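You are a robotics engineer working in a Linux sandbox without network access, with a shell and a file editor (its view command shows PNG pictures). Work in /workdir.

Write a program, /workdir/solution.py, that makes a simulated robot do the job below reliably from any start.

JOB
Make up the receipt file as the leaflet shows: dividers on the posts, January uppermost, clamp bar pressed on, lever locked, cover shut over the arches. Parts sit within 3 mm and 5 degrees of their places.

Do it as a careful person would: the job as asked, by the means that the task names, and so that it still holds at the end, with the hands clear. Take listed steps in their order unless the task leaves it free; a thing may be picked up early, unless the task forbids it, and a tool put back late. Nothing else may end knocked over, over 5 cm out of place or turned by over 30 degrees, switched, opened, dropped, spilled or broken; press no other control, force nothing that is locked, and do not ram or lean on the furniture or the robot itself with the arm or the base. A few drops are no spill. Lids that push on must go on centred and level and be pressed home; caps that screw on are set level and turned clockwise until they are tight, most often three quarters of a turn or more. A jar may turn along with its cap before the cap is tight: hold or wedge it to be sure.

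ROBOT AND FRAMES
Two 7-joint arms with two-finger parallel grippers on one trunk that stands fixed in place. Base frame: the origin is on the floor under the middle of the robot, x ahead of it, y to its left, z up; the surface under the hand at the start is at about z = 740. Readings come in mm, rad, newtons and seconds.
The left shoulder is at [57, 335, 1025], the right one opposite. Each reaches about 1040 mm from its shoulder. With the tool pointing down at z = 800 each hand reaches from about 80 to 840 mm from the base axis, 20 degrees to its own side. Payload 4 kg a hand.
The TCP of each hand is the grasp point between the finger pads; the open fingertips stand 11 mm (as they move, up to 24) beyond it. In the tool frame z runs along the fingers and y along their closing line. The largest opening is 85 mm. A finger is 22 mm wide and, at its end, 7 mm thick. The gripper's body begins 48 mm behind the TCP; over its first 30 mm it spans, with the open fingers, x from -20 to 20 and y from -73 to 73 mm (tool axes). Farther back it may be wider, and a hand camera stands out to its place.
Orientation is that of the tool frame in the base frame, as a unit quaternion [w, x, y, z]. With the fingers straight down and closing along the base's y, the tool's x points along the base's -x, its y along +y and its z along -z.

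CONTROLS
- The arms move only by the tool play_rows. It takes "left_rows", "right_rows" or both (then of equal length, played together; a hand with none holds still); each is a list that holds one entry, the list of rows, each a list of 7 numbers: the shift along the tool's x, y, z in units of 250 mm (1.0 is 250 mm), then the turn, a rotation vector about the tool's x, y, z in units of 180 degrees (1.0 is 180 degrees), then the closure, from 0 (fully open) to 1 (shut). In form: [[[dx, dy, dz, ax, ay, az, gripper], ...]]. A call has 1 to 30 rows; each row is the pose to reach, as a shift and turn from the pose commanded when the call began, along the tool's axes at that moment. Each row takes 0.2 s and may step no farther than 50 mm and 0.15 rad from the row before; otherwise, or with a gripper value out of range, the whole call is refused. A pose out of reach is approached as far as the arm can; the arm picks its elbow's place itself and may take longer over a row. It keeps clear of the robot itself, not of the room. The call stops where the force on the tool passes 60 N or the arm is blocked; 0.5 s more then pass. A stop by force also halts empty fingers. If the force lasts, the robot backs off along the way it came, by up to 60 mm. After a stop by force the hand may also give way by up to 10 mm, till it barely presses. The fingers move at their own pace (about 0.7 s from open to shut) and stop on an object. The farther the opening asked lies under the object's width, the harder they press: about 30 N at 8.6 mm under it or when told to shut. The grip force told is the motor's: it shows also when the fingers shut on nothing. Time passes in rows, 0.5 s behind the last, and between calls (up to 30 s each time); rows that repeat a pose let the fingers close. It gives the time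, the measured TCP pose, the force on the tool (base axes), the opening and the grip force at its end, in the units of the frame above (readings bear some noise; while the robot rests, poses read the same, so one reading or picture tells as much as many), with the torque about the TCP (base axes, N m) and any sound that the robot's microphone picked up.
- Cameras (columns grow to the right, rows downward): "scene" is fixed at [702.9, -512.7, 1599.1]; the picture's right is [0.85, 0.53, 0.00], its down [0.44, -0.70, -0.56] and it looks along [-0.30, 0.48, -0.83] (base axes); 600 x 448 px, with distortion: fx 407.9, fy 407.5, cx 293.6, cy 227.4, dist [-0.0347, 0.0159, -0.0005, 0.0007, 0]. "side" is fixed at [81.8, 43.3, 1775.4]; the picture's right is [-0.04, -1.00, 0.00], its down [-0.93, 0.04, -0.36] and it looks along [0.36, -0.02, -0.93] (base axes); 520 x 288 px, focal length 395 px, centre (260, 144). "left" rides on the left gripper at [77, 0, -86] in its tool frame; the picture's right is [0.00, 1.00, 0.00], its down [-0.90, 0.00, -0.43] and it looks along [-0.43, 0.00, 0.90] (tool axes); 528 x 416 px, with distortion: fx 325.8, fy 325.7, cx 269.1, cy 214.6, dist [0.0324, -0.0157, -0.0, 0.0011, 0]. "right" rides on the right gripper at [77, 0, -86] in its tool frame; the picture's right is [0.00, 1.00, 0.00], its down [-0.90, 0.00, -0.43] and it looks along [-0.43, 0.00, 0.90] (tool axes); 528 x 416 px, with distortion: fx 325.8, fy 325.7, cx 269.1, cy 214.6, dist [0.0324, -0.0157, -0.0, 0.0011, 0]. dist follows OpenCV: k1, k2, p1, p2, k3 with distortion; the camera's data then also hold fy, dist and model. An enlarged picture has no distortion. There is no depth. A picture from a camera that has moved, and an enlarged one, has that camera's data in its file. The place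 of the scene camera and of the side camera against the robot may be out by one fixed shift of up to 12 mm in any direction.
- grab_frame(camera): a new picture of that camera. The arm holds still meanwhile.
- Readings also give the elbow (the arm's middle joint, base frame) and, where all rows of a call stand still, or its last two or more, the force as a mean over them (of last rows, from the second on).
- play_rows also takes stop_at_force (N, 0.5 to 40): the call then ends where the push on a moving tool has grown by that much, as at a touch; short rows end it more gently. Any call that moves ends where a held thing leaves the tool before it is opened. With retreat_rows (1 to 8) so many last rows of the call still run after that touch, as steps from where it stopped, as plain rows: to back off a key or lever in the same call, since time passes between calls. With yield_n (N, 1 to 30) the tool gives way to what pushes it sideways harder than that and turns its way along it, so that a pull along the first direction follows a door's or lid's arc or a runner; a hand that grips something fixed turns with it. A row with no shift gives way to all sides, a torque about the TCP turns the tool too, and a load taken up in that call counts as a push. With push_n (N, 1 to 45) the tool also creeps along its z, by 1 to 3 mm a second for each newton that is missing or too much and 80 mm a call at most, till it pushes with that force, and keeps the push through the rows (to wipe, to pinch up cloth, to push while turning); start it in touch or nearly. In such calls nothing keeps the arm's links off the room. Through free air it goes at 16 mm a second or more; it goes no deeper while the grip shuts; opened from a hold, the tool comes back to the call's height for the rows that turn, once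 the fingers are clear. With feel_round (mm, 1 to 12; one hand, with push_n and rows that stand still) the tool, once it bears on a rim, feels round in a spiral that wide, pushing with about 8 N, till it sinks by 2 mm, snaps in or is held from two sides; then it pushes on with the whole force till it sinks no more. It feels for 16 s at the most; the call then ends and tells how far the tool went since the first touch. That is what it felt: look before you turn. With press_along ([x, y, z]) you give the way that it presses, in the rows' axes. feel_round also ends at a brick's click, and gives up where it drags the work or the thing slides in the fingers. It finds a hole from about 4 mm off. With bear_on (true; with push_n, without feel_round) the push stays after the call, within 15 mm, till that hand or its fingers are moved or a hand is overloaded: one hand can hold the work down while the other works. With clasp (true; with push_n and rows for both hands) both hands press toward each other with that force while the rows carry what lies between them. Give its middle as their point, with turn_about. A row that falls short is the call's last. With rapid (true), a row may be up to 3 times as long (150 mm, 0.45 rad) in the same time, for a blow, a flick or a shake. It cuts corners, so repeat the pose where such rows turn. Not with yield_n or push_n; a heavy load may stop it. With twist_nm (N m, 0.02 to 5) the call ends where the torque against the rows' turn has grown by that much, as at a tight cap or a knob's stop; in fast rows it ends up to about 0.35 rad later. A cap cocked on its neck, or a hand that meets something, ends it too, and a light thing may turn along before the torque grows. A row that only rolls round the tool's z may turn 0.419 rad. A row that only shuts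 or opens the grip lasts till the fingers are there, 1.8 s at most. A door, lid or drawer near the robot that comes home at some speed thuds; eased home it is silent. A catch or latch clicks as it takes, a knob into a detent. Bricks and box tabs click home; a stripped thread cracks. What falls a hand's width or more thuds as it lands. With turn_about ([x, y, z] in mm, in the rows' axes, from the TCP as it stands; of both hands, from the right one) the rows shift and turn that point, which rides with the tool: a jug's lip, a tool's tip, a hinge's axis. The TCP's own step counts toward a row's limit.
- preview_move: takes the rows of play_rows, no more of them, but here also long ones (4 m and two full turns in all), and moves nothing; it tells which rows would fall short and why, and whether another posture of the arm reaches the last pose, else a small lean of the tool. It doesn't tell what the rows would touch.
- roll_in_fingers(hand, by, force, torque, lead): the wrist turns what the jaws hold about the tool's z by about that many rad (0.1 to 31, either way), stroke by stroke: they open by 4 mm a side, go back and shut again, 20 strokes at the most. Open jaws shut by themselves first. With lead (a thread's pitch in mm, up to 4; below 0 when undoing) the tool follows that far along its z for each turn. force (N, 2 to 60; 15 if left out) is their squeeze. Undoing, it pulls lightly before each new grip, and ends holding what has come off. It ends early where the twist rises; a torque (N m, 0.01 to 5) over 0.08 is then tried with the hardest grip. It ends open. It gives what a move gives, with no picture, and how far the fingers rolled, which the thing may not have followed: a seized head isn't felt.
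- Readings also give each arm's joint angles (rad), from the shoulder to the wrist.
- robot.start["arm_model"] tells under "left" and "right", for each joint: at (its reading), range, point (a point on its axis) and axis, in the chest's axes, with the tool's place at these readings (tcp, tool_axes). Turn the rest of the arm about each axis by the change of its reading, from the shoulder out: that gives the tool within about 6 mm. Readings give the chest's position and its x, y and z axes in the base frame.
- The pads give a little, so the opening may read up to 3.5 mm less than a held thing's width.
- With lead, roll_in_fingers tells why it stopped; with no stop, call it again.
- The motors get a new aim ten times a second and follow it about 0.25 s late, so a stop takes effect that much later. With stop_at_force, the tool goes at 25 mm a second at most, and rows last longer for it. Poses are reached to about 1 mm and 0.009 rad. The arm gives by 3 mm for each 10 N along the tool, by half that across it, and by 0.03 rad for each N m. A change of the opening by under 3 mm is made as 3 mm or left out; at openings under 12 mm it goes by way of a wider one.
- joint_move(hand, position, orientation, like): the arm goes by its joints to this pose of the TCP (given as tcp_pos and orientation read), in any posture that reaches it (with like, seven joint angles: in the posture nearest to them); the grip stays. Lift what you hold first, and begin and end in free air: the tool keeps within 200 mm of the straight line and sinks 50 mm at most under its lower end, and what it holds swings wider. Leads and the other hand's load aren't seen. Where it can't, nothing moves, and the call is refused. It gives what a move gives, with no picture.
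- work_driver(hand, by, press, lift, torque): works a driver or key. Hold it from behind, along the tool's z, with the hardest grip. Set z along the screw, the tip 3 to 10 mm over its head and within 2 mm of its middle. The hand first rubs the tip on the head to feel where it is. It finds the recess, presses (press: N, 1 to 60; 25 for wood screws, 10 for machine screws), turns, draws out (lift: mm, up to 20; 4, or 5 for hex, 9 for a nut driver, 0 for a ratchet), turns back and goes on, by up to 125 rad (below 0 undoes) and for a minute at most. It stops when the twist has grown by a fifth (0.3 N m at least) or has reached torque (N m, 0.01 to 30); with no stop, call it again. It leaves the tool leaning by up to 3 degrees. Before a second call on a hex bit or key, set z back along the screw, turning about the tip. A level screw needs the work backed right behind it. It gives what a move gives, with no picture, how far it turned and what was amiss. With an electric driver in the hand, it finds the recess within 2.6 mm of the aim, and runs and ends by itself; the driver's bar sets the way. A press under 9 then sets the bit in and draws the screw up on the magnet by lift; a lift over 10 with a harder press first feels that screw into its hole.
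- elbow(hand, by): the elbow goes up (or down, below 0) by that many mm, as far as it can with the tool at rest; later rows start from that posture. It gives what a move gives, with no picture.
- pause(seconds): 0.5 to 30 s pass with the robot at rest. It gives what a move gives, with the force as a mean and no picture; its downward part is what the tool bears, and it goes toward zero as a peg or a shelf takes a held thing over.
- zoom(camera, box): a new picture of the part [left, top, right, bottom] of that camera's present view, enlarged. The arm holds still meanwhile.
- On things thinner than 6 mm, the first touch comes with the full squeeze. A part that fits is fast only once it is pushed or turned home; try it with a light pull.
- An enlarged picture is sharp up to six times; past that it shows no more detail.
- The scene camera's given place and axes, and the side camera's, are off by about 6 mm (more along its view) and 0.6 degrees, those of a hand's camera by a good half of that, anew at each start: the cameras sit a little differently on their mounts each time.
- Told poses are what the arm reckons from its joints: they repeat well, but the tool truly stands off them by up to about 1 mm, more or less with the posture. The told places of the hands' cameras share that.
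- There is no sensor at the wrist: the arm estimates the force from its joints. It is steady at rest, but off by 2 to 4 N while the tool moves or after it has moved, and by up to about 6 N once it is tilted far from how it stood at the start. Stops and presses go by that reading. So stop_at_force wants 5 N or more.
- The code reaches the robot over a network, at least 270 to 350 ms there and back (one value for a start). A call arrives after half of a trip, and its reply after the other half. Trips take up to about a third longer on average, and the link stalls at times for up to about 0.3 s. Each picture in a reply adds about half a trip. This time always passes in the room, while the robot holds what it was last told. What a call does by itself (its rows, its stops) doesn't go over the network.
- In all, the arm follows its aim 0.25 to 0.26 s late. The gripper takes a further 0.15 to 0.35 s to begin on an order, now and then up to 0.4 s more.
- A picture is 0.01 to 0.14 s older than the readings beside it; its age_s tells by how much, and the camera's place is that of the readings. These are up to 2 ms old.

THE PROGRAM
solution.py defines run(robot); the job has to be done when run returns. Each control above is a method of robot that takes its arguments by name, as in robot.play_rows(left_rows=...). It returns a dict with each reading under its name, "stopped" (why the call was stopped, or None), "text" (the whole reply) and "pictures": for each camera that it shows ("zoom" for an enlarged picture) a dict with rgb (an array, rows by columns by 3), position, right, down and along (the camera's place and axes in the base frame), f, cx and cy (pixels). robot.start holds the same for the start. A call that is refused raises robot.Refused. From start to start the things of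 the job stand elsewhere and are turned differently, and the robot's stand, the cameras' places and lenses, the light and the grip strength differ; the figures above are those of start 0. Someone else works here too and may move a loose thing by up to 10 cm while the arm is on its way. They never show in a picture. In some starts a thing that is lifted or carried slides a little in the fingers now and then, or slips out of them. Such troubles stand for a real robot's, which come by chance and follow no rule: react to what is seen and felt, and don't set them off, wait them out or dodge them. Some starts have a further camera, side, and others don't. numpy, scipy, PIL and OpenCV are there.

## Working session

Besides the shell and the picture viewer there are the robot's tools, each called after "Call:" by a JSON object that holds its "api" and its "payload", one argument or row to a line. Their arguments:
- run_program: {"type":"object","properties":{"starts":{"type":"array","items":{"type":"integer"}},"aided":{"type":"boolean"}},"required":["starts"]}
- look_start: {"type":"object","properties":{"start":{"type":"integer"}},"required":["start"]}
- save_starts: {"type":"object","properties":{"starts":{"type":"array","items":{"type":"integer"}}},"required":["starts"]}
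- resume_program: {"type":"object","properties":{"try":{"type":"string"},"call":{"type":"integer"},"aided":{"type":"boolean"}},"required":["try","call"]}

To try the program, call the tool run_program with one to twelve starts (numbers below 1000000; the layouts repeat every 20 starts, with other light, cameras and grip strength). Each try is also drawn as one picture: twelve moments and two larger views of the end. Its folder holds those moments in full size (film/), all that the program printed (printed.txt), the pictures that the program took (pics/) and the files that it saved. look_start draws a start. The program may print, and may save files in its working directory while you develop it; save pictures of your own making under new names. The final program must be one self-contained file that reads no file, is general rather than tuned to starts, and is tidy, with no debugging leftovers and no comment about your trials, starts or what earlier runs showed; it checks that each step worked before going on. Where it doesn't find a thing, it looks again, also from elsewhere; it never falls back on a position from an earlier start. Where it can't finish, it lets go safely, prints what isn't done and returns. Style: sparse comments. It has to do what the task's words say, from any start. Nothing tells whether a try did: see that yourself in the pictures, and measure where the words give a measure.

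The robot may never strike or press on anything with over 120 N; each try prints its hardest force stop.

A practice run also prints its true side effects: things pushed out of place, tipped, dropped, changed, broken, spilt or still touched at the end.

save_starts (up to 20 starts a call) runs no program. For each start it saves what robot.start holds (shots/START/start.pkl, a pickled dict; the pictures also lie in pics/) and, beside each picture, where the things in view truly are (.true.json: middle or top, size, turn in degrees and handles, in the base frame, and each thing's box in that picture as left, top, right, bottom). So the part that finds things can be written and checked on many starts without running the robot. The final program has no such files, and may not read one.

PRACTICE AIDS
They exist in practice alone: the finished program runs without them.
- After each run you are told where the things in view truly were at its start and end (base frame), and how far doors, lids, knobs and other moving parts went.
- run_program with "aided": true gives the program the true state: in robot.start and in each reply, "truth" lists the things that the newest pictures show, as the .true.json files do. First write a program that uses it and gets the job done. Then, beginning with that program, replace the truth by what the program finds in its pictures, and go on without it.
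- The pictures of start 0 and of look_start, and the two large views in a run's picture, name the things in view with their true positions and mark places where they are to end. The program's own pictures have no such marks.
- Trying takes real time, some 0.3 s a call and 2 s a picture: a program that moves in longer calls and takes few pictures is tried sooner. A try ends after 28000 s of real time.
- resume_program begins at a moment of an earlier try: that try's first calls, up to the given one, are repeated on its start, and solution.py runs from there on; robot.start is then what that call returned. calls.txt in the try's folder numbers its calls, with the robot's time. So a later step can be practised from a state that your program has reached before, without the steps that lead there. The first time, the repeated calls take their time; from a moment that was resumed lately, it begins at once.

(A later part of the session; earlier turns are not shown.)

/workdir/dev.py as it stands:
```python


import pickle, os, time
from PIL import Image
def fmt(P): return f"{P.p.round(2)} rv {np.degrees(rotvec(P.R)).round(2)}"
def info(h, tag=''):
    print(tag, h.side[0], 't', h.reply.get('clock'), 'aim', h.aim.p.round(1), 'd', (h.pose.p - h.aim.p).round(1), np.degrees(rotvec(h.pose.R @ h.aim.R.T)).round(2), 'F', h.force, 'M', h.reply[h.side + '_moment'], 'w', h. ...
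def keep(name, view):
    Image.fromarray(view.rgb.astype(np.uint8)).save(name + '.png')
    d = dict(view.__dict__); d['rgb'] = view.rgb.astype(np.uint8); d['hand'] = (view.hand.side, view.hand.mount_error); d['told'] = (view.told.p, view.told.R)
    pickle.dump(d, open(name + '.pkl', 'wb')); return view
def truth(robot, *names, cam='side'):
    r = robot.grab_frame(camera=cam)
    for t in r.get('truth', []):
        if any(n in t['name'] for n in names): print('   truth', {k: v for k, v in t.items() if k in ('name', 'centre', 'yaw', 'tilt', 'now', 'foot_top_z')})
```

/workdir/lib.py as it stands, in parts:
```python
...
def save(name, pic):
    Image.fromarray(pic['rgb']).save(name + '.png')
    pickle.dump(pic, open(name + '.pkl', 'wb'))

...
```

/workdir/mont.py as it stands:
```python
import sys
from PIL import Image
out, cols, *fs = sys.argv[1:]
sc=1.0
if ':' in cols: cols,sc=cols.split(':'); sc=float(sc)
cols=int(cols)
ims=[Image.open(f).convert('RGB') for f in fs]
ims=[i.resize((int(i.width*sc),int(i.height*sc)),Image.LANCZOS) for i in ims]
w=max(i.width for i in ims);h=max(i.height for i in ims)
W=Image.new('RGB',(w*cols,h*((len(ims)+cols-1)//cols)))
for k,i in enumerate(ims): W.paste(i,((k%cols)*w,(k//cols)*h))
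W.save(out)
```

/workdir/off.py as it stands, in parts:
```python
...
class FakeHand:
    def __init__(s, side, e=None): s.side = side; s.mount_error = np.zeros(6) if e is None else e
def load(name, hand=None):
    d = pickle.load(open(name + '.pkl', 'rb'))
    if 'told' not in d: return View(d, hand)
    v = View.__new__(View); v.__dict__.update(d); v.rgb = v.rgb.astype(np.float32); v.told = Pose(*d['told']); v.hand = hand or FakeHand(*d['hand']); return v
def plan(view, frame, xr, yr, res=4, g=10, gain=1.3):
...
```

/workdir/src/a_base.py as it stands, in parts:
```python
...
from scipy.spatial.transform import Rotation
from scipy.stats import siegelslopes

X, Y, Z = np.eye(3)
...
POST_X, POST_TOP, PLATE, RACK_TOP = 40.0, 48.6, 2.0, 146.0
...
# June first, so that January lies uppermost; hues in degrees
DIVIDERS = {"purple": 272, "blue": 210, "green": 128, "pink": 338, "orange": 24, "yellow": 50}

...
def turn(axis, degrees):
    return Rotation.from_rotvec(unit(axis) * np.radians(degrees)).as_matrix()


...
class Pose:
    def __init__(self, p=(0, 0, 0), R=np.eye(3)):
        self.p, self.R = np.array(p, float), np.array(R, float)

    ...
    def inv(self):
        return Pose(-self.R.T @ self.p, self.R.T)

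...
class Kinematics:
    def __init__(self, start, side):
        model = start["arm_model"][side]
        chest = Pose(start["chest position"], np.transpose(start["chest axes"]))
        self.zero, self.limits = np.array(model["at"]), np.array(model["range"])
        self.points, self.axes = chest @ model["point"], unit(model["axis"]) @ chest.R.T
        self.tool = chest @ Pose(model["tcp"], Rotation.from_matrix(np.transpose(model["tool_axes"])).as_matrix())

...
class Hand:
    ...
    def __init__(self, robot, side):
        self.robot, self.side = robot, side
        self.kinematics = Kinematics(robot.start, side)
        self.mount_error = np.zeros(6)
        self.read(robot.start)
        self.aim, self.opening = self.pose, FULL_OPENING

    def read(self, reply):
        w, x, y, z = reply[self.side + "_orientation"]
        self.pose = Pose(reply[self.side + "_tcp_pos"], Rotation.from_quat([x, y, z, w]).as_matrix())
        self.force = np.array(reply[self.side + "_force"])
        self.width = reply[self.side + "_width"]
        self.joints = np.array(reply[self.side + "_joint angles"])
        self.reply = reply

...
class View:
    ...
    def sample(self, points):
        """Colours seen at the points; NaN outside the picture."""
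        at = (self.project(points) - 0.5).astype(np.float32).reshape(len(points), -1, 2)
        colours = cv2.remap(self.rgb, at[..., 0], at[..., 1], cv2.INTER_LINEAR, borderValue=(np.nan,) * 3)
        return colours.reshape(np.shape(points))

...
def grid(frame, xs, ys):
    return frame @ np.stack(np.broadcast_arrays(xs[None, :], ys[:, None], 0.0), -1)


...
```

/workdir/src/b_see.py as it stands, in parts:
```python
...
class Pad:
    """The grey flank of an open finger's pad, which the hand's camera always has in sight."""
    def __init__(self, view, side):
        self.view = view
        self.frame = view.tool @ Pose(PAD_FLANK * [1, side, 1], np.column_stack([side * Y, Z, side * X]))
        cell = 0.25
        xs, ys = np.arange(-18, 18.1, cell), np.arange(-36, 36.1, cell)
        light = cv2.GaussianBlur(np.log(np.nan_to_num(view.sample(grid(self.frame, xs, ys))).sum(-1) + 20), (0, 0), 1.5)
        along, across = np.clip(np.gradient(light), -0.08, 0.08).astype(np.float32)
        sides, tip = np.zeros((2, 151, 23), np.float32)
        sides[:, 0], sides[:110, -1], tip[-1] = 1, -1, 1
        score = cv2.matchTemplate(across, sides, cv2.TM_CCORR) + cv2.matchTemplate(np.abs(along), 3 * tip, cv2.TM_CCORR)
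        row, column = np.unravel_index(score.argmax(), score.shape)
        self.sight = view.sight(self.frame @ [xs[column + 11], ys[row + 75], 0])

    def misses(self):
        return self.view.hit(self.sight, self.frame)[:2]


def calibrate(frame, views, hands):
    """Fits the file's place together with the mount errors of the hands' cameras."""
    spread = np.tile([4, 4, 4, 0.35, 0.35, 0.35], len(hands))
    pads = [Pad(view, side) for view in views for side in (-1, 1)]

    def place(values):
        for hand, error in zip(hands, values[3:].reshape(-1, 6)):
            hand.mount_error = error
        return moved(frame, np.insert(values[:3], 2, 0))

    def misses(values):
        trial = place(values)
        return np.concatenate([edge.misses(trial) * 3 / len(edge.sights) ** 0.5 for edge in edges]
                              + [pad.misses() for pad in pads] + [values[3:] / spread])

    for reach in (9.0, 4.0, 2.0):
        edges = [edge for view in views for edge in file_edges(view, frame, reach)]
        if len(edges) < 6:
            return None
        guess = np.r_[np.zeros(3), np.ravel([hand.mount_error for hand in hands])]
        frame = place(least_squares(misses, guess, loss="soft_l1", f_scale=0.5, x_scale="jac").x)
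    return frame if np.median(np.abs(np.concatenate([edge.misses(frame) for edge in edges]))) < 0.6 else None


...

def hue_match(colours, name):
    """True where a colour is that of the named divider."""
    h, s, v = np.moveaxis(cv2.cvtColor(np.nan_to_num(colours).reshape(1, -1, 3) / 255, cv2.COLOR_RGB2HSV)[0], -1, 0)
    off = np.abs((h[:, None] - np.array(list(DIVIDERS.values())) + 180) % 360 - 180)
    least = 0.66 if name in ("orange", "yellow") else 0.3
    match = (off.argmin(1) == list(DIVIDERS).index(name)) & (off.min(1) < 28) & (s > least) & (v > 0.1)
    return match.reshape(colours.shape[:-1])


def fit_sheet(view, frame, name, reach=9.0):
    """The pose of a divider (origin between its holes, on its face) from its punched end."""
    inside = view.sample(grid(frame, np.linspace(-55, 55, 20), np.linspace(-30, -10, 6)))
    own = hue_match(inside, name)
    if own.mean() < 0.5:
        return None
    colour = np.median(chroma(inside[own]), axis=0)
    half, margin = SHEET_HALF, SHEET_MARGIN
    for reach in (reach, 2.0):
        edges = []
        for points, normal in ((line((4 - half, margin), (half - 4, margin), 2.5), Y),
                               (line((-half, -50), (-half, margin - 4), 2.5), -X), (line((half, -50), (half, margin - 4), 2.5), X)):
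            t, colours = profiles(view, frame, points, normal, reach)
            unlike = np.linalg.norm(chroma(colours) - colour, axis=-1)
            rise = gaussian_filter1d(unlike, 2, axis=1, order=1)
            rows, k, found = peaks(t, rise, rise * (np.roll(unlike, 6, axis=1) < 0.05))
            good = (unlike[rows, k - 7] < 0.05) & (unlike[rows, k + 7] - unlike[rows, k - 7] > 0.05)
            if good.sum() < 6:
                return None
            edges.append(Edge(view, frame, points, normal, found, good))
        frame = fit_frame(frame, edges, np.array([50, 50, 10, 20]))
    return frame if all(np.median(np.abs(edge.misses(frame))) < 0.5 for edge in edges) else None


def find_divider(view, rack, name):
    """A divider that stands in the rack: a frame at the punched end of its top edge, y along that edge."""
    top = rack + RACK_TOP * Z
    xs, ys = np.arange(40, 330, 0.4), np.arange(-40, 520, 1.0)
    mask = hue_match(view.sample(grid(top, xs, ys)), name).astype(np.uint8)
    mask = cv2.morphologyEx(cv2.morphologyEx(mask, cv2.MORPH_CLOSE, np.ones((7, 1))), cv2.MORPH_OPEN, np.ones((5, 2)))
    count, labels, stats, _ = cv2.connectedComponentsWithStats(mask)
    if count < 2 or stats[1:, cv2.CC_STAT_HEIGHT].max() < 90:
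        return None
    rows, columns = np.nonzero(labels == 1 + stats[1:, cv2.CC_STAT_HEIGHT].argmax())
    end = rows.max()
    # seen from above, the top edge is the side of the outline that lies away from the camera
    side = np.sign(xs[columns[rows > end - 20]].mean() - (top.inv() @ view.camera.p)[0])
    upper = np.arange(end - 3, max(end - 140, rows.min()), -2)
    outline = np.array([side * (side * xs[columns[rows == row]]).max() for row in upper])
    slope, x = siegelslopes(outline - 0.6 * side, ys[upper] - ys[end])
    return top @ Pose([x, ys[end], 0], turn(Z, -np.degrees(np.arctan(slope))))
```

View /workdir/tmp/m.png

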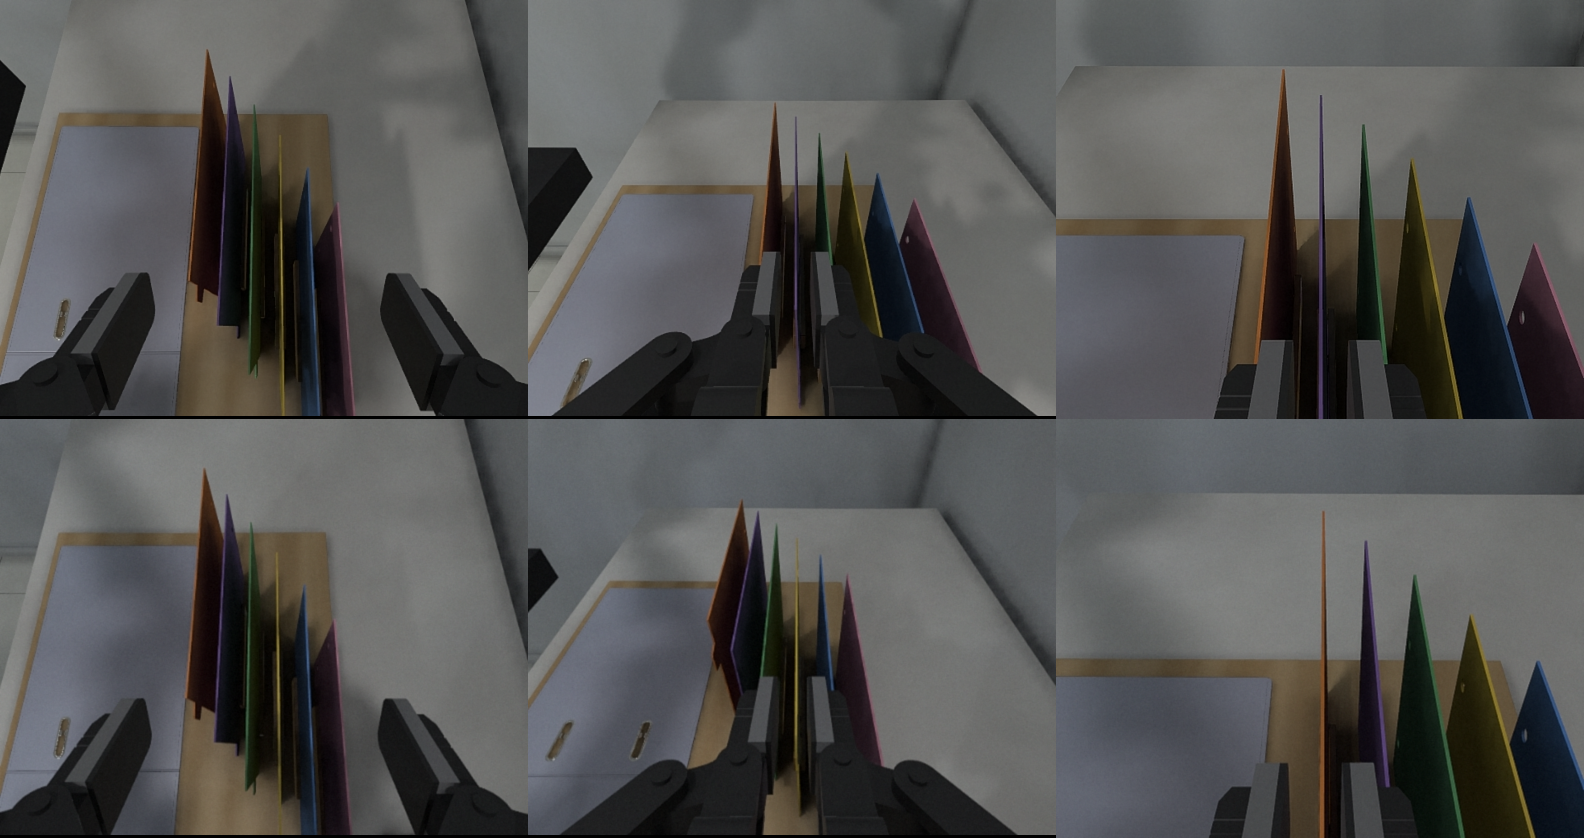

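```bash
cd /workdir; python3 - <<'E'
import re
p='src/a_base.py'; s=open(p).read()
s=s.replace("from scipy.stats import siegelslopes\n","")
s=s.replace("self.mount_error = np.zeros(6)\n","self.mount_error, self.white = np.zeros(6), np.ones(3, np.float32)\n")
s=s.replace("return colours.reshape(np.shape(points))","return colours.reshape(np.shape(points)) / self.hand.white")
open(p,'w').write(s)
p='src/b_see.py'; s=open(p).read()
s=s.replace("""        light = cv2.GaussianBlur(np.log(np.nan_to_num(view.sample(grid(self.frame, xs, ys))).sum(-1) + 20), (0, 0), 1.5)
""","""        colours = np.nan_to_num(view.sample(grid(self.frame, xs, ys)))
        light = cv2.GaussianBlur(np.log(colours.sum(-1) + 20), (0, 0), 1.5)
""")
s=s.replace("""ys[row + 75], 0])

""","""ys[row + 75], 0])
        self.colour = colours[row + 15:row + 125, column + 5:column + 18].mean((0, 1))

""")
s=s.replace("""def calibrate(frame""","""def balance_white(view):
    grey = sum(Pad(view, side).colour for side in (-1, 1))
    view.hand.white = view.hand.white * grey / grey.mean()


def calibrate(frame""")
open(p,'w').write(s)
p='off.py'; s=open(p).read()
s=s.replace("s.mount_error = np.zeros(6) if e is None else e","s.mount_error = np.zeros(6) if e is None else e; s.white = np.ones(3, np.float32) if w is None else w").replace("def __init__(s, side, e=None)","def __init__(s, side, e=None, w=None)")
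s+='''
def setup14(n):
    d = f'/workdir/runs/014_start{n}/'
    p, Rm, le, re_ = pickle.load(open(d + 'cal.pk', 'rb'))
    L, R = FakeHand('left'), FakeHand('right')
    balance_white(load(d + 'start_left', L)); balance_white(load(d + 'start_right', R))
    L.mount_error, R.mount_error = le, re_
    return d, Pose(p, Rm), L, R, json.load(open(d + 'truth.json'))
S14 = (21, 23, 24, 25, 27, 28, 30, 35, 36, 37, 38, 39)
'''
open(p,'w').write(s)
p='dev.py'; s=open(p).read()
s=s.replace("(view.hand.side, view.hand.mount_error)","(view.hand.side, view.hand.mount_error, view.hand.white)")
open(p,'w').write(s)
E
cat > t2.py <<'E'
from off import *
SL = ['orange', 'purple', 'green', 'yellow', 'blue', 'pink']
ims=[]
for n in S14:
    d,F,L,R,T=setup14(n)
    v=load(d+'r_rack',R)
    out=[]
    for k,name in enumerate(SL):
        # face colour and top edge colour
        c=v.sample(F@np.array([[129+22*k+dx,393-30*k-y,146] for y in range(10,190,4) for dx in np.arange(-3,3.1,.5)])).reshape(45,-1,3)
        hsv=cv2.cvtColor(np.nan_to_num(c)/255,cv2.COLOR_RGB2HSV)
        amp=hsv[...,1]*hsv[...,2]
        b=hsv[np.arange(45),amp.argmax(1)]
        out.append(np.median(b,0))
    print(n,L.white.round(2),R.white.round(2),' '.join(f'{h:4.0f} {s:.2f} {v_:.2f} |' for h,s,v_ in out))
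    ims.append(plan(v,F+146*Z,(100,270),(0,420),res=1.5,g=0))
Image.fromarray(np.vstack([np.hstack(ims[:6]),np.hstack(ims[6:])])).save('tmp/m.png')
E
python3 t2.py
```

```text
21 [0.99 1.01 1.  ] [1.01 1.   0.99]   25 0.54 0.34 |  264 0.33 0.28 |  118 0.30 0.30 |   47 0.48 0.42 |  216 0.46 0.36 |  337 0.26 0.38 |
23 [0.98 1.   1.02] [0.98 1.   1.02]   25 0.52 0.48 |  268 0.30 0.38 |  112 0.30 0.37 |   46 0.47 0.54 |  214 0.41 0.43 |  341 0.24 0.36 |
24 [0.93 1.02 1.05] [0.97 1.   1.03]   23 0.54 0.40 |  272 0.32 0.32 |  112 0.30 0.33 |   45 0.52 0.46 |  214 0.43 0.34 |  342 0.26 0.34 |
25 [0.98 1.01 1.01] [0.98 1.01 1.01]   24 0.59 0.29 |  266 0.35 0.24 |  117 0.34 0.24 |   47 0.55 0.32 |  216 0.48 0.26 |  337 0.27 0.27 |
27 [1.04 1.   0.96] [1.02 1.   0.98]   24 0.53 0.31 |  263 0.36 0.27 |  123 0.32 0.26 |   47 0.51 0.41 |  216 0.47 0.32 |  334 0.25 0.27 |
28 [1.1  0.98 0.92] [1.01 0.99 0.99]   25 0.52 0.35 |  265 0.30 0.29 |  113 0.33 0.27 |   48 0.49 0.39 |  215 0.43 0.30 |  338 0.26 0.29 |
30 [0.95 1.01 1.04] [0.95 1.02 1.03]   23 0.54 0.33 |  268 0.35 0.26 |  116 0.33 0.25 |   45 0.54 0.34 |  216 0.47 0.28 |  339 0.27 0.30 |
35 [1.01 1.02 0.98] [1.01 1.01 0.98]   25 0.55 0.41 |  267 0.30 0.36 |  112 0.31 0.34 |   47 0.49 0.50 |  215 0.44 0.35 |  340 0.27 0.36 |
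36 [0.9 1.  1.1] [0.93 0.99 1.08]   26 0.57 0.33 |  269 0.32 0.25 |  112 0.31 0.26 |   46 0.54 0.38 |  214 0.47 0.28 |  341 0.28 0.30 |
37 [1.02 1.   0.99] [1.01 0.99 1.  ]   25 0.58 0.41 |  265 0.35 0.33 |  121 0.32 0.30 |   48 0.57 0.43 |  216 0.46 0.34 |  338 0.27 0.30 |
38 [0.96 1.02 1.03] [1.01 1.01 0.97]   24 0.58 0.30 |  264 0.34 0.28 |  115 0.33 0.26 |   47 0.50 0.39 |  215 0.47 0.32 |  338 0.26 0.33 |
39 [0.98 1.01 1.02] [1.01 1.   0.98]   24 0.57 0.29 |  266 0.33 0.23 |  114 0.34 0.22 |   47 0.50 0.35 |  215 0.45 0.26 |  338 0.26 0.29 |
```

View /workdir/tmp/m.png

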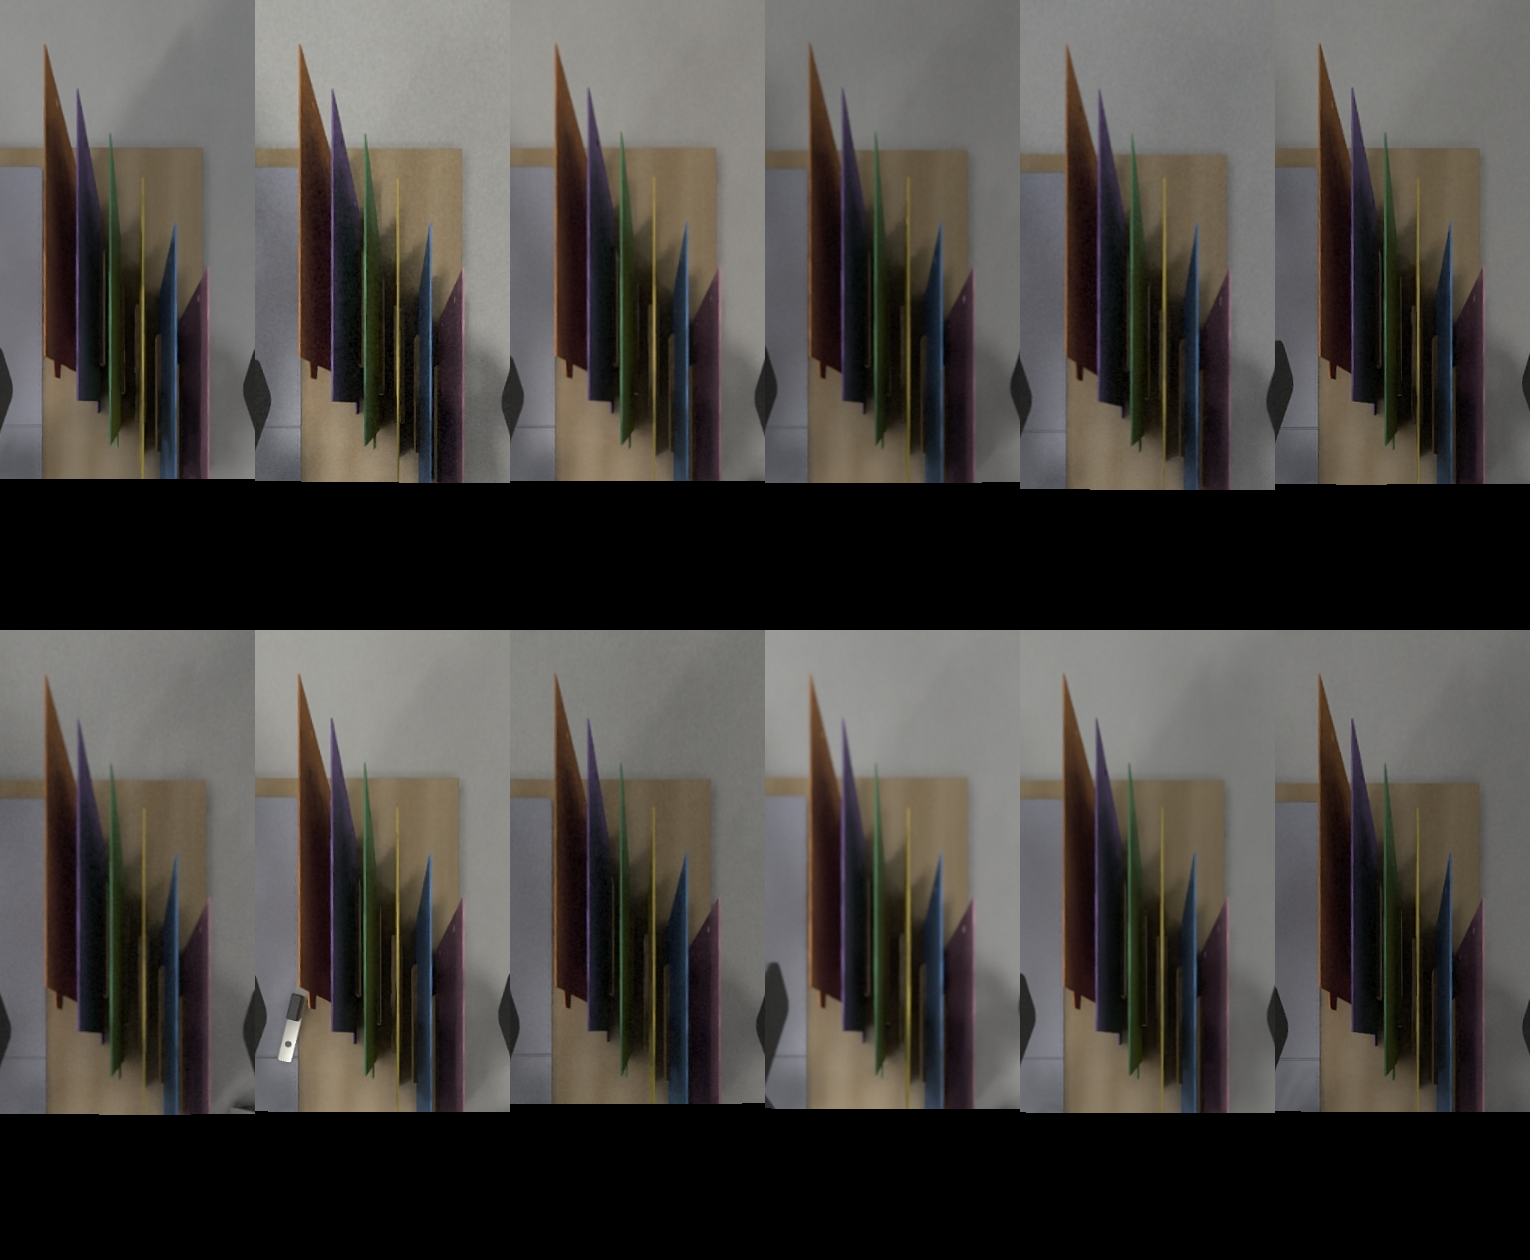

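```bash
cd /workdir; python3 - <<'E'
p='src/a_base.py'; s=open(p).read()
s=s.replace('DIVIDERS = {"purple": 272, "blue": 210, "green": 128, "pink": 338, "orange": 24, "yellow": 50}','DIVIDERS = {"purple": 268, "blue": 214, "green": 122, "pink": 338, "orange": 23, "yellow": 48}')
open(p,'w').write(s)
p='src/b_see.py'; s=open(p).read()
i=s.index('def find_divider')
s=s[:i]+'''def find_divider(view, rack, name):
    """A divider that stands in the rack: a frame at the punched end of its top edge, y along that edge."""
    top = rack + RACK_TOP * Z
    cell, spacing = 0.4, 2.0
    xs, ys = np.arange(90, 280, cell), np.arange(-20, 500, spacing)
    colours = view.sample(grid(top, xs, ys))
    seen = np.isfinite(colours[..., 0])
    colours = gaussian_filter1d(np.nan_to_num(colours), 0.8, axis=0)
    tint = np.cos(np.radians(DIVIDERS[name] - np.array([0, 120, 240])))
    ridge = -gaussian_filter1d(colours @ tint, 0.9 / cell, axis=1, order=2, truncate=6) / np.median(colours[seen])
    ridge = np.clip(ridge * hue_match(colours, name, 0.08) / 0.008, 0, 1).astype(np.float32)
    evidence = (ridge - 0.3) * seen.astype(np.float32)
    pattern = np.r_[np.full(int(170 / spacing), 1.0), np.full(int(24 / spacing), -2.0)].astype(np.float32)[:, None]
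    best = (-np.inf,)
    for slope in np.arange(-0.06, 0.061, 0.003):
        shear = np.array([[1, slope * spacing / cell, 0], [0, 1, 0]])
        straight = cv2.warpAffine(evidence, shear, evidence.shape[::-1], flags=cv2.WARP_INVERSE_MAP | cv2.INTER_LINEAR)
        score = cv2.matchTemplate(straight, pattern, cv2.TM_CCORR)
        row, column = np.unravel_index(score.argmax(), score.shape)
        if score[row, column] > best[0]:
            end = row + int(170 / spacing) - 0.5
            best = score[row, column], xs[column] + slope * end * spacing, ys[0] + end * spacing, slope
    score, x, y, slope = best
    find_divider.score = score
    return top @ Pose([x, y, 0], turn(Z, -np.degrees(slope)))
'''
s=s.replace('''def hue_match(colours, name):
    """True where a colour is that of the named divider."""''','''def hue_match(colours, name, least):
    """True where a colour has the hue of the named divider and at least the given saturation."""''')
s=s.replace('''    least = 0.66 if name in ("orange", "yellow") else 0.3
''','')
s=s.replace("colours).reshape(1, -1, 3) / 255,","colours).reshape(1, -1, 3).astype(np.float32) / 255,")
s=s.replace("own = hue_match(inside, name)","own = hue_match(inside, name, 0.25)")
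open(p,'w').write(s)
E
cat > t3.py <<'E'
from off import *
SL = ['orange', 'purple', 'green', 'yellow', 'blue', 'pink']
for n in S14:
    d,F,L,R,T=setup14(n)
    def rep(v,name):
        k=SL.index(name); t=time.time()
        D=F.inv()@find_divider(v,F,name)
        near=D@[0,-202,0]
        return f'{name[:2]} {D.p[0]-129-22*k:4.1f} {near[0]-129-22*k:4.1f} {D.p[1]-393+30*k:4.1f} s{find_divider.score:3.0f} |'
    v=load(d+'r_rack',R)
    print(n,' '.join(rep(v,name) for name in SL))
    print('  ',' '.join(rep(load(d+name+s,R),name) for name in ('orange','purple','yellow') for s in ('_look','_lookz')))
E
time python3 t3.py
```

```text
21 or  1.5 -0.3 -2.0 s 67 | pu  0.6  0.6 -2.0 s 66 | gr  0.7 -0.5 -2.0 s 65 | ye -0.5  0.7 -0.0 s 66 | bl -0.7 -0.1 -2.0 s 67 | pi -0.6 -0.6  0.0 s 57 |
   or  0.2  0.2  0.0 s 66 | or -0.2 -0.2  0.0 s 67 | pu  0.2  0.2 -2.0 s 64 | pu  0.5 -0.1 -2.0 s 67 | ye  1.0  1.0 -2.0 s 66 | ye -0.2 -0.2 -2.0 s 67 |
23 or  1.5 -0.3 -2.0 s 67 | pu  0.2  0.2 -2.0 s 67 | gr  0.6  0.6 -2.0 s 66 | ye -0.2 -0.2  0.0 s 66 | bl -0.1 -0.7 -2.0 s 67 | pi -0.6 -0.6 -2.0 s 57 |
   or  0.2  0.2 -2.0 s 67 | or -0.6 -0.6  0.0 s 67 | pu -0.2 -0.2 -6.0 s 67 | pu -0.9  0.3 -2.0 s 67 | ye  0.2  0.2  0.0 s 66 | ye -0.6 -0.6  0.0 s 67 |
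24 or  1.8  1.8  0.0 s 66 | pu  1.4  1.4 -2.0 s 67 | gr  1.5  0.3 -2.0 s 66 | ye  0.3  1.5  2.0 s 66 | bl  0.6  0.6 -2.0 s 67 | pi  0.6  0.6  0.0 s 57 |
   or  1.0  1.0  2.0 s 66 | or  1.0  1.0  2.0 s 66 | pu  1.0  1.0 -4.0 s 67 | pu  0.7  1.9 -2.0 s 67 | ye  1.0 -0.3  2.0 s 66 | ye  1.4  1.4  0.0 s 66 |
25 or  0.6  0.6  0.0 s 67 | pu  1.0  1.0 -2.0 s 66 | gr  0.6  0.6 -2.0 s 66 | ye  0.9 -0.3  0.0 s 66 | bl -0.3  0.3 -2.0 s 67 | pi -0.2 -0.2  2.0 s 58 |
   or  0.2  0.2  0.0 s 66 | or  0.2  0.8  0.0 s 67 | pu  0.6  0.6 -12.0 s 60 | pu  0.3  0.9 -2.0 s 67 | ye  0.2  0.2  0.0 s 66 | ye  0.8  1.4  0.0 s 67 |
27 or  1.8  1.8 -0.0 s 67 | pu  2.1  0.9 -2.0 s 65 | gr  1.7  1.0 -2.0 s 65 | ye  1.4  1.4 -0.0 s 66 | bl  0.6  0.6 -2.0 s 67 | pi  0.6 -0.0 -0.0 s 57 |
   or  1.5  0.2 -4.0 s 66 | or  0.6  0.0 -2.0 s 67 | pu  0.6  0.6 -6.0 s 62 | pu  1.0  1.0 -4.0 s 67 | ye  0.6  0.6 -2.0 s 66 | ye  0.4 -0.2 -2.0 s 67 |
28 or  0.2  0.2 -0.0 s 67 | pu  0.3  0.9 -2.0 s 67 | gr  0.6  0.6 -0.0 s 66 | ye  0.4 -0.2  0.0 s 66 | bl -0.7 -0.1 -2.0 s 67 | pi -0.2 -0.2 -0.0 s 58 |
   or -0.2 -0.2  0.0 s 67 | or  0.2  0.2  2.0 s 67 | pu  0.6  0.6 -2.0 s 67 | pu -0.1  1.1  0.0 s 67 | ye  0.2  0.2  2.0 s 66 | ye  0.6  0.6  2.0 s 67 |
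30 or  1.4  1.4 -0.0 s 66 | pu  1.7  0.5 -4.0 s 65 | gr  1.5  0.3 -4.0 s 61 | ye  1.0  1.0 -0.0 s 66 | bl -0.3  0.9 -4.0 s 67 | pi  0.2  0.2 -0.0 s 58 |
   or -0.2  0.4  0.0 s 66 | or -0.2 -0.2 -0.0 s 67 | pu  0.6  0.6 -10.0 s 63 | pu  0.3  1.5 -2.0 s 67 | ye  0.6  0.6  0.0 s 66 | ye  0.4 -0.2  0.0 s 67 |
35 or -0.2 -0.2  0.0 s 66 | pu  0.2  0.2 -2.0 s 67 | gr  0.2  0.2 -2.0 s 67 | ye  0.2  0.2  0.0 s 65 | bl -0.7 -0.1 -2.0 s 67 | pi -0.6  0.0  0.0 s 57 |
   or  1.0  1.0 -2.0 s 67 | or  0.6  0.0  0.0 s 67 | pu  0.2  0.2 -4.0 s 65 | pu -0.1  0.5 -2.0 s 67 | ye  0.2  0.2  2.0 s 66 | ye  0.2  0.2  2.0 s 67 |
36 or  1.0  1.6 -0.0 s 66 | pu  1.0  1.0 -2.0 s 66 | gr  1.0  1.0 -2.0 s 66 | ye  1.0  1.0  0.0 s 66 | bl -0.2 -0.2 -2.0 s 65 | pi  0.2  0.2  0.0 s 56 |
   or  0.2  0.2 -2.0 s 66 | or  0.6  1.2  0.0 s 67 | pu  0.6  0.6 -4.0 s 65 | pu  1.0  1.0 -2.0 s 67 | ye  1.4  1.4  0.0 s 66 | ye  0.2  0.2  0.0 s 67 |
37 or  1.4  1.4 -0.0 s 66 | pu  1.6 -0.2 -4.0 s 64 | gr  0.8  0.2 -4.0 s 59 | ye  0.2  0.2 -0.0 s 66 | bl  0.2  0.2 -2.0 s 67 | pi -0.2 -0.2 -0.0 s 50 |
   or  1.0  1.0 -0.0 s 66 | or  0.6  0.0 -0.0 s 67 | pu  0.9  0.3 -6.0 s 59 | pu  0.9 -0.3 -2.0 s 67 | ye  1.0  1.0  2.0 s 66 | ye  1.4  1.4 -0.0 s 67 |
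38 or  0.2  0.2  0.0 s 67 | pu  0.2  0.2 -4.0 s 65 | gr -0.2 -0.2 -2.0 s 64 | ye -0.2 -0.2  0.0 s 66 | bl -0.5 -1.1 -2.0 s 67 | pi -1.0 -1.0  0.0 s 57 |
   or -0.2 -0.2  0.0 s 66 | or -0.6 -0.6  0.0 s 67 | pu  0.9 -0.9 -42.0 s 62 | pu -0.1  0.5 -2.0 s 67 | ye -0.6 -0.6 -2.0 s 66 | ye -0.2 -0.2  0.0 s 67 |
39 or  0.2  0.2  0.0 s 67 | pu  0.2  0.2 -2.0 s 67 | gr  0.6  0.6 -2.0 s 66 | ye  0.2  0.2  0.0 s 66 | bl -1.1 -0.5 -4.0 s 67 | pi -0.2 -0.8  0.0 s 57 |
   or -0.6 -0.6  0.0 s 66 | or -0.6 -0.6  0.0 s 67 | pu -0.2 -0.2 -2.0 s 66 | pu  0.6  0.6 -2.0 s 67 | ye -0.2 -0.2  0.0 s 66 | ye -0.9  0.3  0.0 s 67 |
real	0m26.241s
user	0m19.859s
sys	0m4.032s
```

```bash
cd /workdir; python3 - <<'E'
p='src/b_see.py'; s=open(p).read()
s=s.replace('''    ridge = np.clip(ridge * hue_match(colours, name, 0.08) / 0.008, 0, 1).astype(np.float32)
    evidence = (ridge - 0.3) * seen.astype(np.float32)
''','''    ridge = np.maximum(ridge, 0) * hue_match(colours, name, 0.06)
    evidence = ((ridge / (ridge + 0.008) - 0.22) * seen).astype(np.float32)
''')
open(p,'w').write(s)
E
python3 t3.py | head -12
python3 mont.py tmp/m.png 4:0.8 $(for n in 21 23 24 25 27 28 30 36 37 38 39; do echo runs/014_start$n/bar_top.png; done) runs/014_start35/bar_over.png
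for n in 21 23 24 25 27 28 30 36 37 38 39 35; do python3 -c "
import json;T=json.load(open('runs/014_start$n/truth.json'));t=T['clamp bar'];print($n,t['centre'],t['yaw'],t['tilt'],t['foot_top_z'],t['size'])"; done
```

```text
21 or  1.0  0.4 -0.0 s 45 | pu  0.9 -0.3 -2.0 s 37 | gr  0.5 -0.2 -2.0 s 33 | ye -0.2 -0.2 -0.0 s 47 | bl -0.6 -0.6 -2.0 s 50 | pi -0.6 -0.6  0.0 s 31 |
   or  0.2  0.2  0.0 s 47 | or  0.2  0.2  0.0 s 57 | pu  0.2  0.2 -2.0 s 36 | pu  0.2  0.2 -2.0 s 49 | ye  0.6  0.6 -0.0 s 48 | ye  0.6  0.6 -0.0 s 57 |
23 or  0.6  0.6  0.0 s 49 | pu  0.5 -0.1 -2.0 s 38 | gr  0.2  0.2  0.0 s 36 | ye -0.2 -0.2  0.0 s 50 | bl -0.2 -0.2 -2.0 s 49 | pi -0.6 -0.6 -2.0 s 31 |
   or -0.2 -0.2  0.0 s 49 | or -0.2 -0.2  0.0 s 59 | pu -0.2 -0.2 -4.0 s 39 | pu -0.2 -0.2 -2.0 s 52 | ye -0.2 -0.2  0.0 s 49 | ye -0.2 -0.2  2.0 s 59 |
24 or  1.4  1.4  0.0 s 46 | pu  1.7  0.5 -2.0 s 35 | gr  1.0  1.0 -2.0 s 34 | ye  0.6  0.6  2.0 s 49 | bl  0.6  0.6 -2.0 s 49 | pi  0.6  0.6  0.0 s 30 |
   or  1.0  1.0  2.0 s 46 | or  1.0  1.0  2.0 s 57 | pu  1.0  1.0 -2.0 s 40 | pu  1.0  1.0 -2.0 s 51 | ye  1.0  1.0  0.0 s 47 | ye  1.0  1.0  0.0 s 56 |
25 or  1.0  0.4  0.0 s 45 | pu  0.9  0.3 -2.0 s 36 | gr  0.6  0.6  0.0 s 34 | ye  0.2  0.2  2.0 s 48 | bl  0.2  0.2 -2.0 s 48 | pi -0.2  0.4  2.0 s 29 |
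   or  0.2  0.2  2.0 s 43 | or  0.6  0.6  2.0 s 55 | pu  0.6  0.6 -4.0 s 35 | pu  0.6  0.6 -2.0 s 49 | ye  0.6  0.6  2.0 s 42 | ye  0.6  0.6  2.0 s 56 |
27 or  2.2  1.6 -0.0 s 44 | pu  2.1  0.9 -2.0 s 36 | gr  1.9  0.7 -2.0 s 32 | ye  1.0  1.0 -0.0 s 49 | bl  0.6  0.6 -2.0 s 50 | pi  0.6 -0.0 -0.0 s 29 |
   or  0.6  0.6 -2.0 s 44 | or  0.6  0.6 -2.0 s 57 | pu  0.6  0.6 -4.0 s 37 | pu  0.6  0.6 -2.0 s 51 | ye  0.6  0.6 -2.0 s 45 | ye  0.6  0.6 -2.0 s 58 |
28 or  0.6  0.6 -0.0 s 48 | pu  0.5 -0.1 -2.0 s 39 | gr  0.2  0.2 -0.0 s 36 | ye  0.2  0.2 -0.0 s 50 | bl -0.2 -0.2 -2.0 s 51 | pi -0.2 -0.2 -0.0 s 31 |
   or  0.6  0.0  2.0 s 49 | or  0.2  0.2  2.0 s 58 | pu  0.6  0.6 -0.0 s 39 | pu  0.2  0.2  0.0 s 52 | ye  0.6  0.6  2.0 s 50 | ye  0.6  0.6  2.0 s 58 |
21 [583.0, -220.0, 756.0] -36.0 0 [748.0, 764.0] [15.0, 118.0, 16.0]
23 [559.0, -194.0, 765.0] 143.0 11 [748.0, 783.0] [15.0, 118.0, 16.0]
24 [600.0, -224.0, 755.0] 110.0 96 [747.0, 763.0] [15.0, 118.0, 16.0]
25 [585.0, -273.0, 766.0] 177.0 0 [758.0, 774.0] [15.0, 118.0, 16.0]
27 [635.0, -100.0, 756.0] 76.0 0 [748.0, 764.0] [15.0, 118.0, 16.0]
28 [545.0, -175.0, 764.0] 163.0 37 [748.0, 780.0] [15.0, 118.0, 16.0]
30 [554.0, -246.0, 762.0] -123.0 9 [748.0, 776.0] [15.0, 118.0, 16.0]
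36 [626.0, -81.0, 763.0] 4.0 7 [748.0, 777.0] [15.0, 118.0, 16.0]
37 [648.0, -213.0, 756.0] -82.0 0 [748.0, 764.0] [15.0, 118.0, 16.0]
38 [552.0, -197.0, 764.0] -120.0 14 [748.0, 781.0] [15.0, 118.0, 16.0]
39 [517.0, -203.0, 764.0] 35.0 9 [748.0, 780.0] [15.0, 118.0, 16.0]
35 [474.0, 58.0, 759.0] -14.0 0 [751.0, 767.0] [15.0, 118.0, 16.0]
```

View /workdir/tmp/m.png

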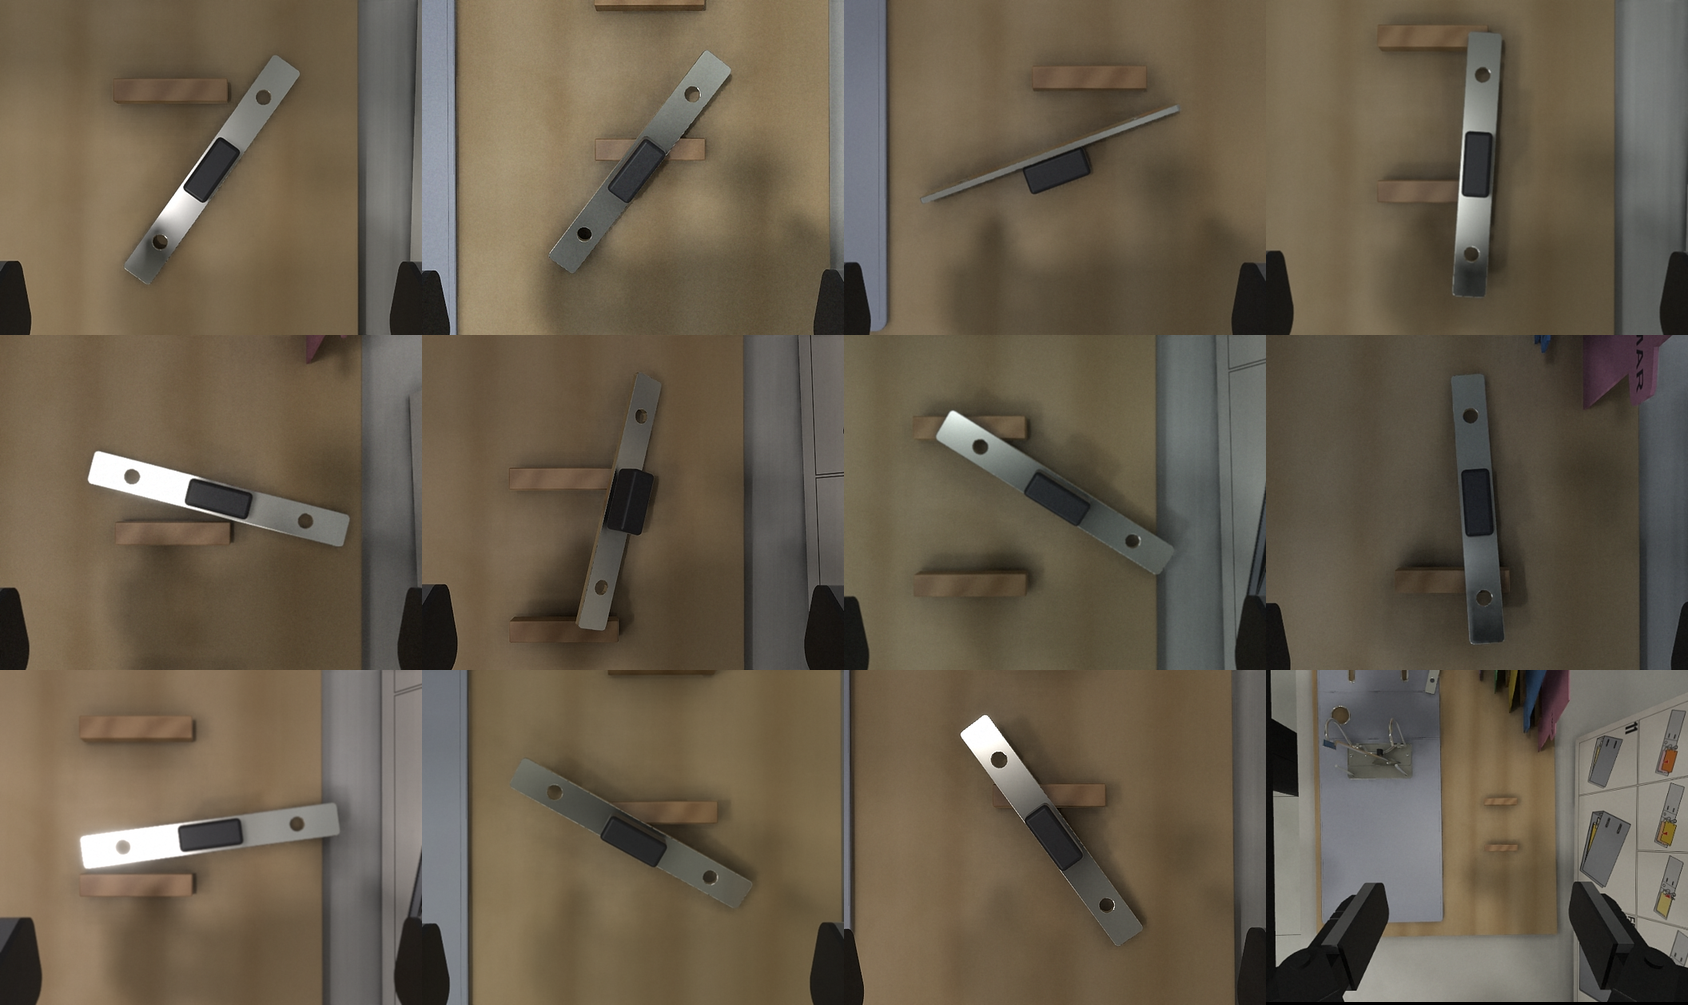

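```bash
cd /workdir
ls runs/013_start6 | head -60; tail -5 runs/013_start6/calls.txt; head -3 runs/013_start6/printed.txt; tail -12 runs/013_start6/printed.txt; ls shots | head -30; python3 mont.py tmp/m.png 3 runs/013_start6/yellow_done.png runs/013_start6/yellow_stagef.png runs/013_start6/l_top.png runs/014_start24/bar_obl.png runs/014_start28/bar_obl.png runs/014_start25/bar_obl.png
```

```text
blue_done.pkl
blue_done.png
blue_hover.pkl
blue_hover.png
blue_look.pkl
blue_look.png
blue_lookz.pkl
blue_lookz.png
blue_stage.pkl
blue_stage.png
blue_stagef.pkl
blue_stagef.png
calls.txt
film
film.png
green_done.pkl
green_done.png
green_hover.pkl
green_hover.png
green_look.pkl
green_look.png
green_lookz.pkl
green_lookz.png
green_stage.pkl
green_stage.png
green_stagef.pkl
green_stagef.png
l_over.pkl
l_over.png
l_top.pkl
l_top.png
orange_done.pkl
orange_done.png
orange_hover.pkl
orange_hover.png
orange_look.pkl
orange_look.png
orange_lookz.pkl
orange_lookz.png
orange_stage.pkl
orange_stage.png
orange_stagef.pkl
orange_stagef.png
pics
pink_done.pkl
pink_done.png
pink_hover.pkl
pink_hover.png
pink_look.pkl
pink_look.png
pink_lookz.pkl
pink_lookz.png
pink_stage.pkl
pink_stage.png
pink_stagef.pkl
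pink_stagef.png
printed.txt
purple_done.pkl
purple_done.png
purple_hover.pkl
159 250.5 s play_rows
160 252.3 s play_rows
161 254.1 s play_rows
162 254.5 s zoom
163 255.1 s grab_frame
[ 383.26 -222.35  750.  ] rv [ 0.   0.  -0.1] [-0.2  -1.51 -0.55 -0.21  0.08  0.46] [-2.32 -0.04 -0.26 -0.08  0.19  0.25]
   truth {'name': 'filing board', 'centre': [465.0, -130.0, 758.0], 'yaw': -90.0, 'tilt': 0, 'foot_top_z': [740.0, 776.0]}
purple r t 22.5 aim [ 534.5 -103.9  957.4] d [ 0.4 -0.1 -0.2] [-0.1  -0.22 -0.15] F [-0.9  0.3  0.3] M [0.02, -0.08, -0.2] w 12.0 
 r t 225.3 aim [ 578.4 -121.7  902. ] d [ 0.6 -0.8 -0.6] [-0.1   0.18  0.13] F [ 0.4  1.  -0.4] M [0.01, -0.13, -0.02] w 12.0 
shut r t 227.1 aim [ 578.4 -121.7  902. ] d [ 0.9 -0.9 -0.5] [-0.1   0.05  0.03] F [ 1.5  0.9 -0.5] M [-0.02, -0.23, -0.07] w 1.2 
lifted r t 228.7 aim [ 578.4 -121.7  942. ] d [ 0.5 -0.3  0. ] [-0.1   0.05  0.03] F [-1.5 -0.1 -2.3] M [0.29, -0.07, -0.28] w 1.2 
stage r t 234.3 aim [ 462.3 -443.7  859. ] d [-0.2 -0.7  0.8] [ 0.05 -0.13  0.13] F [ 0.1  1.1 -0.5] M [-0.11, 0.09, 0.01] w 1.2 
[-1.016  1.546 -1.103  0.958  0.119  1.911  0.408]
file [ 383.26 -222.91  750.  ] rv [ 0.    0.   -0.09]
stage pred [ -0.63 -35.78  61.42] rv [-14.95  -0.14   0.11] seen [  0.91 -36.85  59.36] rv [-14.95  -0.13   0.03]
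hover pred [-4.000e-02  2.000e-01  5.444e+01] rv [-14.95   0.28   0.12] seen [-2.100e-01 -1.000e-02  5.398e+01] rv [-14.95   0.28   0.13]
down r t 250.5 aim [ 461.3 -407.4  814.4] d [-0.2 -0.6 -0.4] [-0.1   0.18  0.03] F [-0.2  0.  -1.4] M [0.06, 0.12, -0.15] w 1.2 
away r t 254.1 aim [ 480.2 -457.3  827.7] d [-0.2 -0.2 -0.5] [-0.1   0.18  0.03] F [-1.4  0.6 -1.7] M [0.06, -0.02, -0.19] w 12.0 
lies None
   truth {'name': 'yellow divider', 'centre': [384.0, -323.0, 757.0], 'yaw': -90.0, 'tilt': 0, 'foot_top_z': [756.0, 759.0]}
0
1
10
11
12
13
14
15
16
17
18
19
2
3
4
5
6
7
8
9
```

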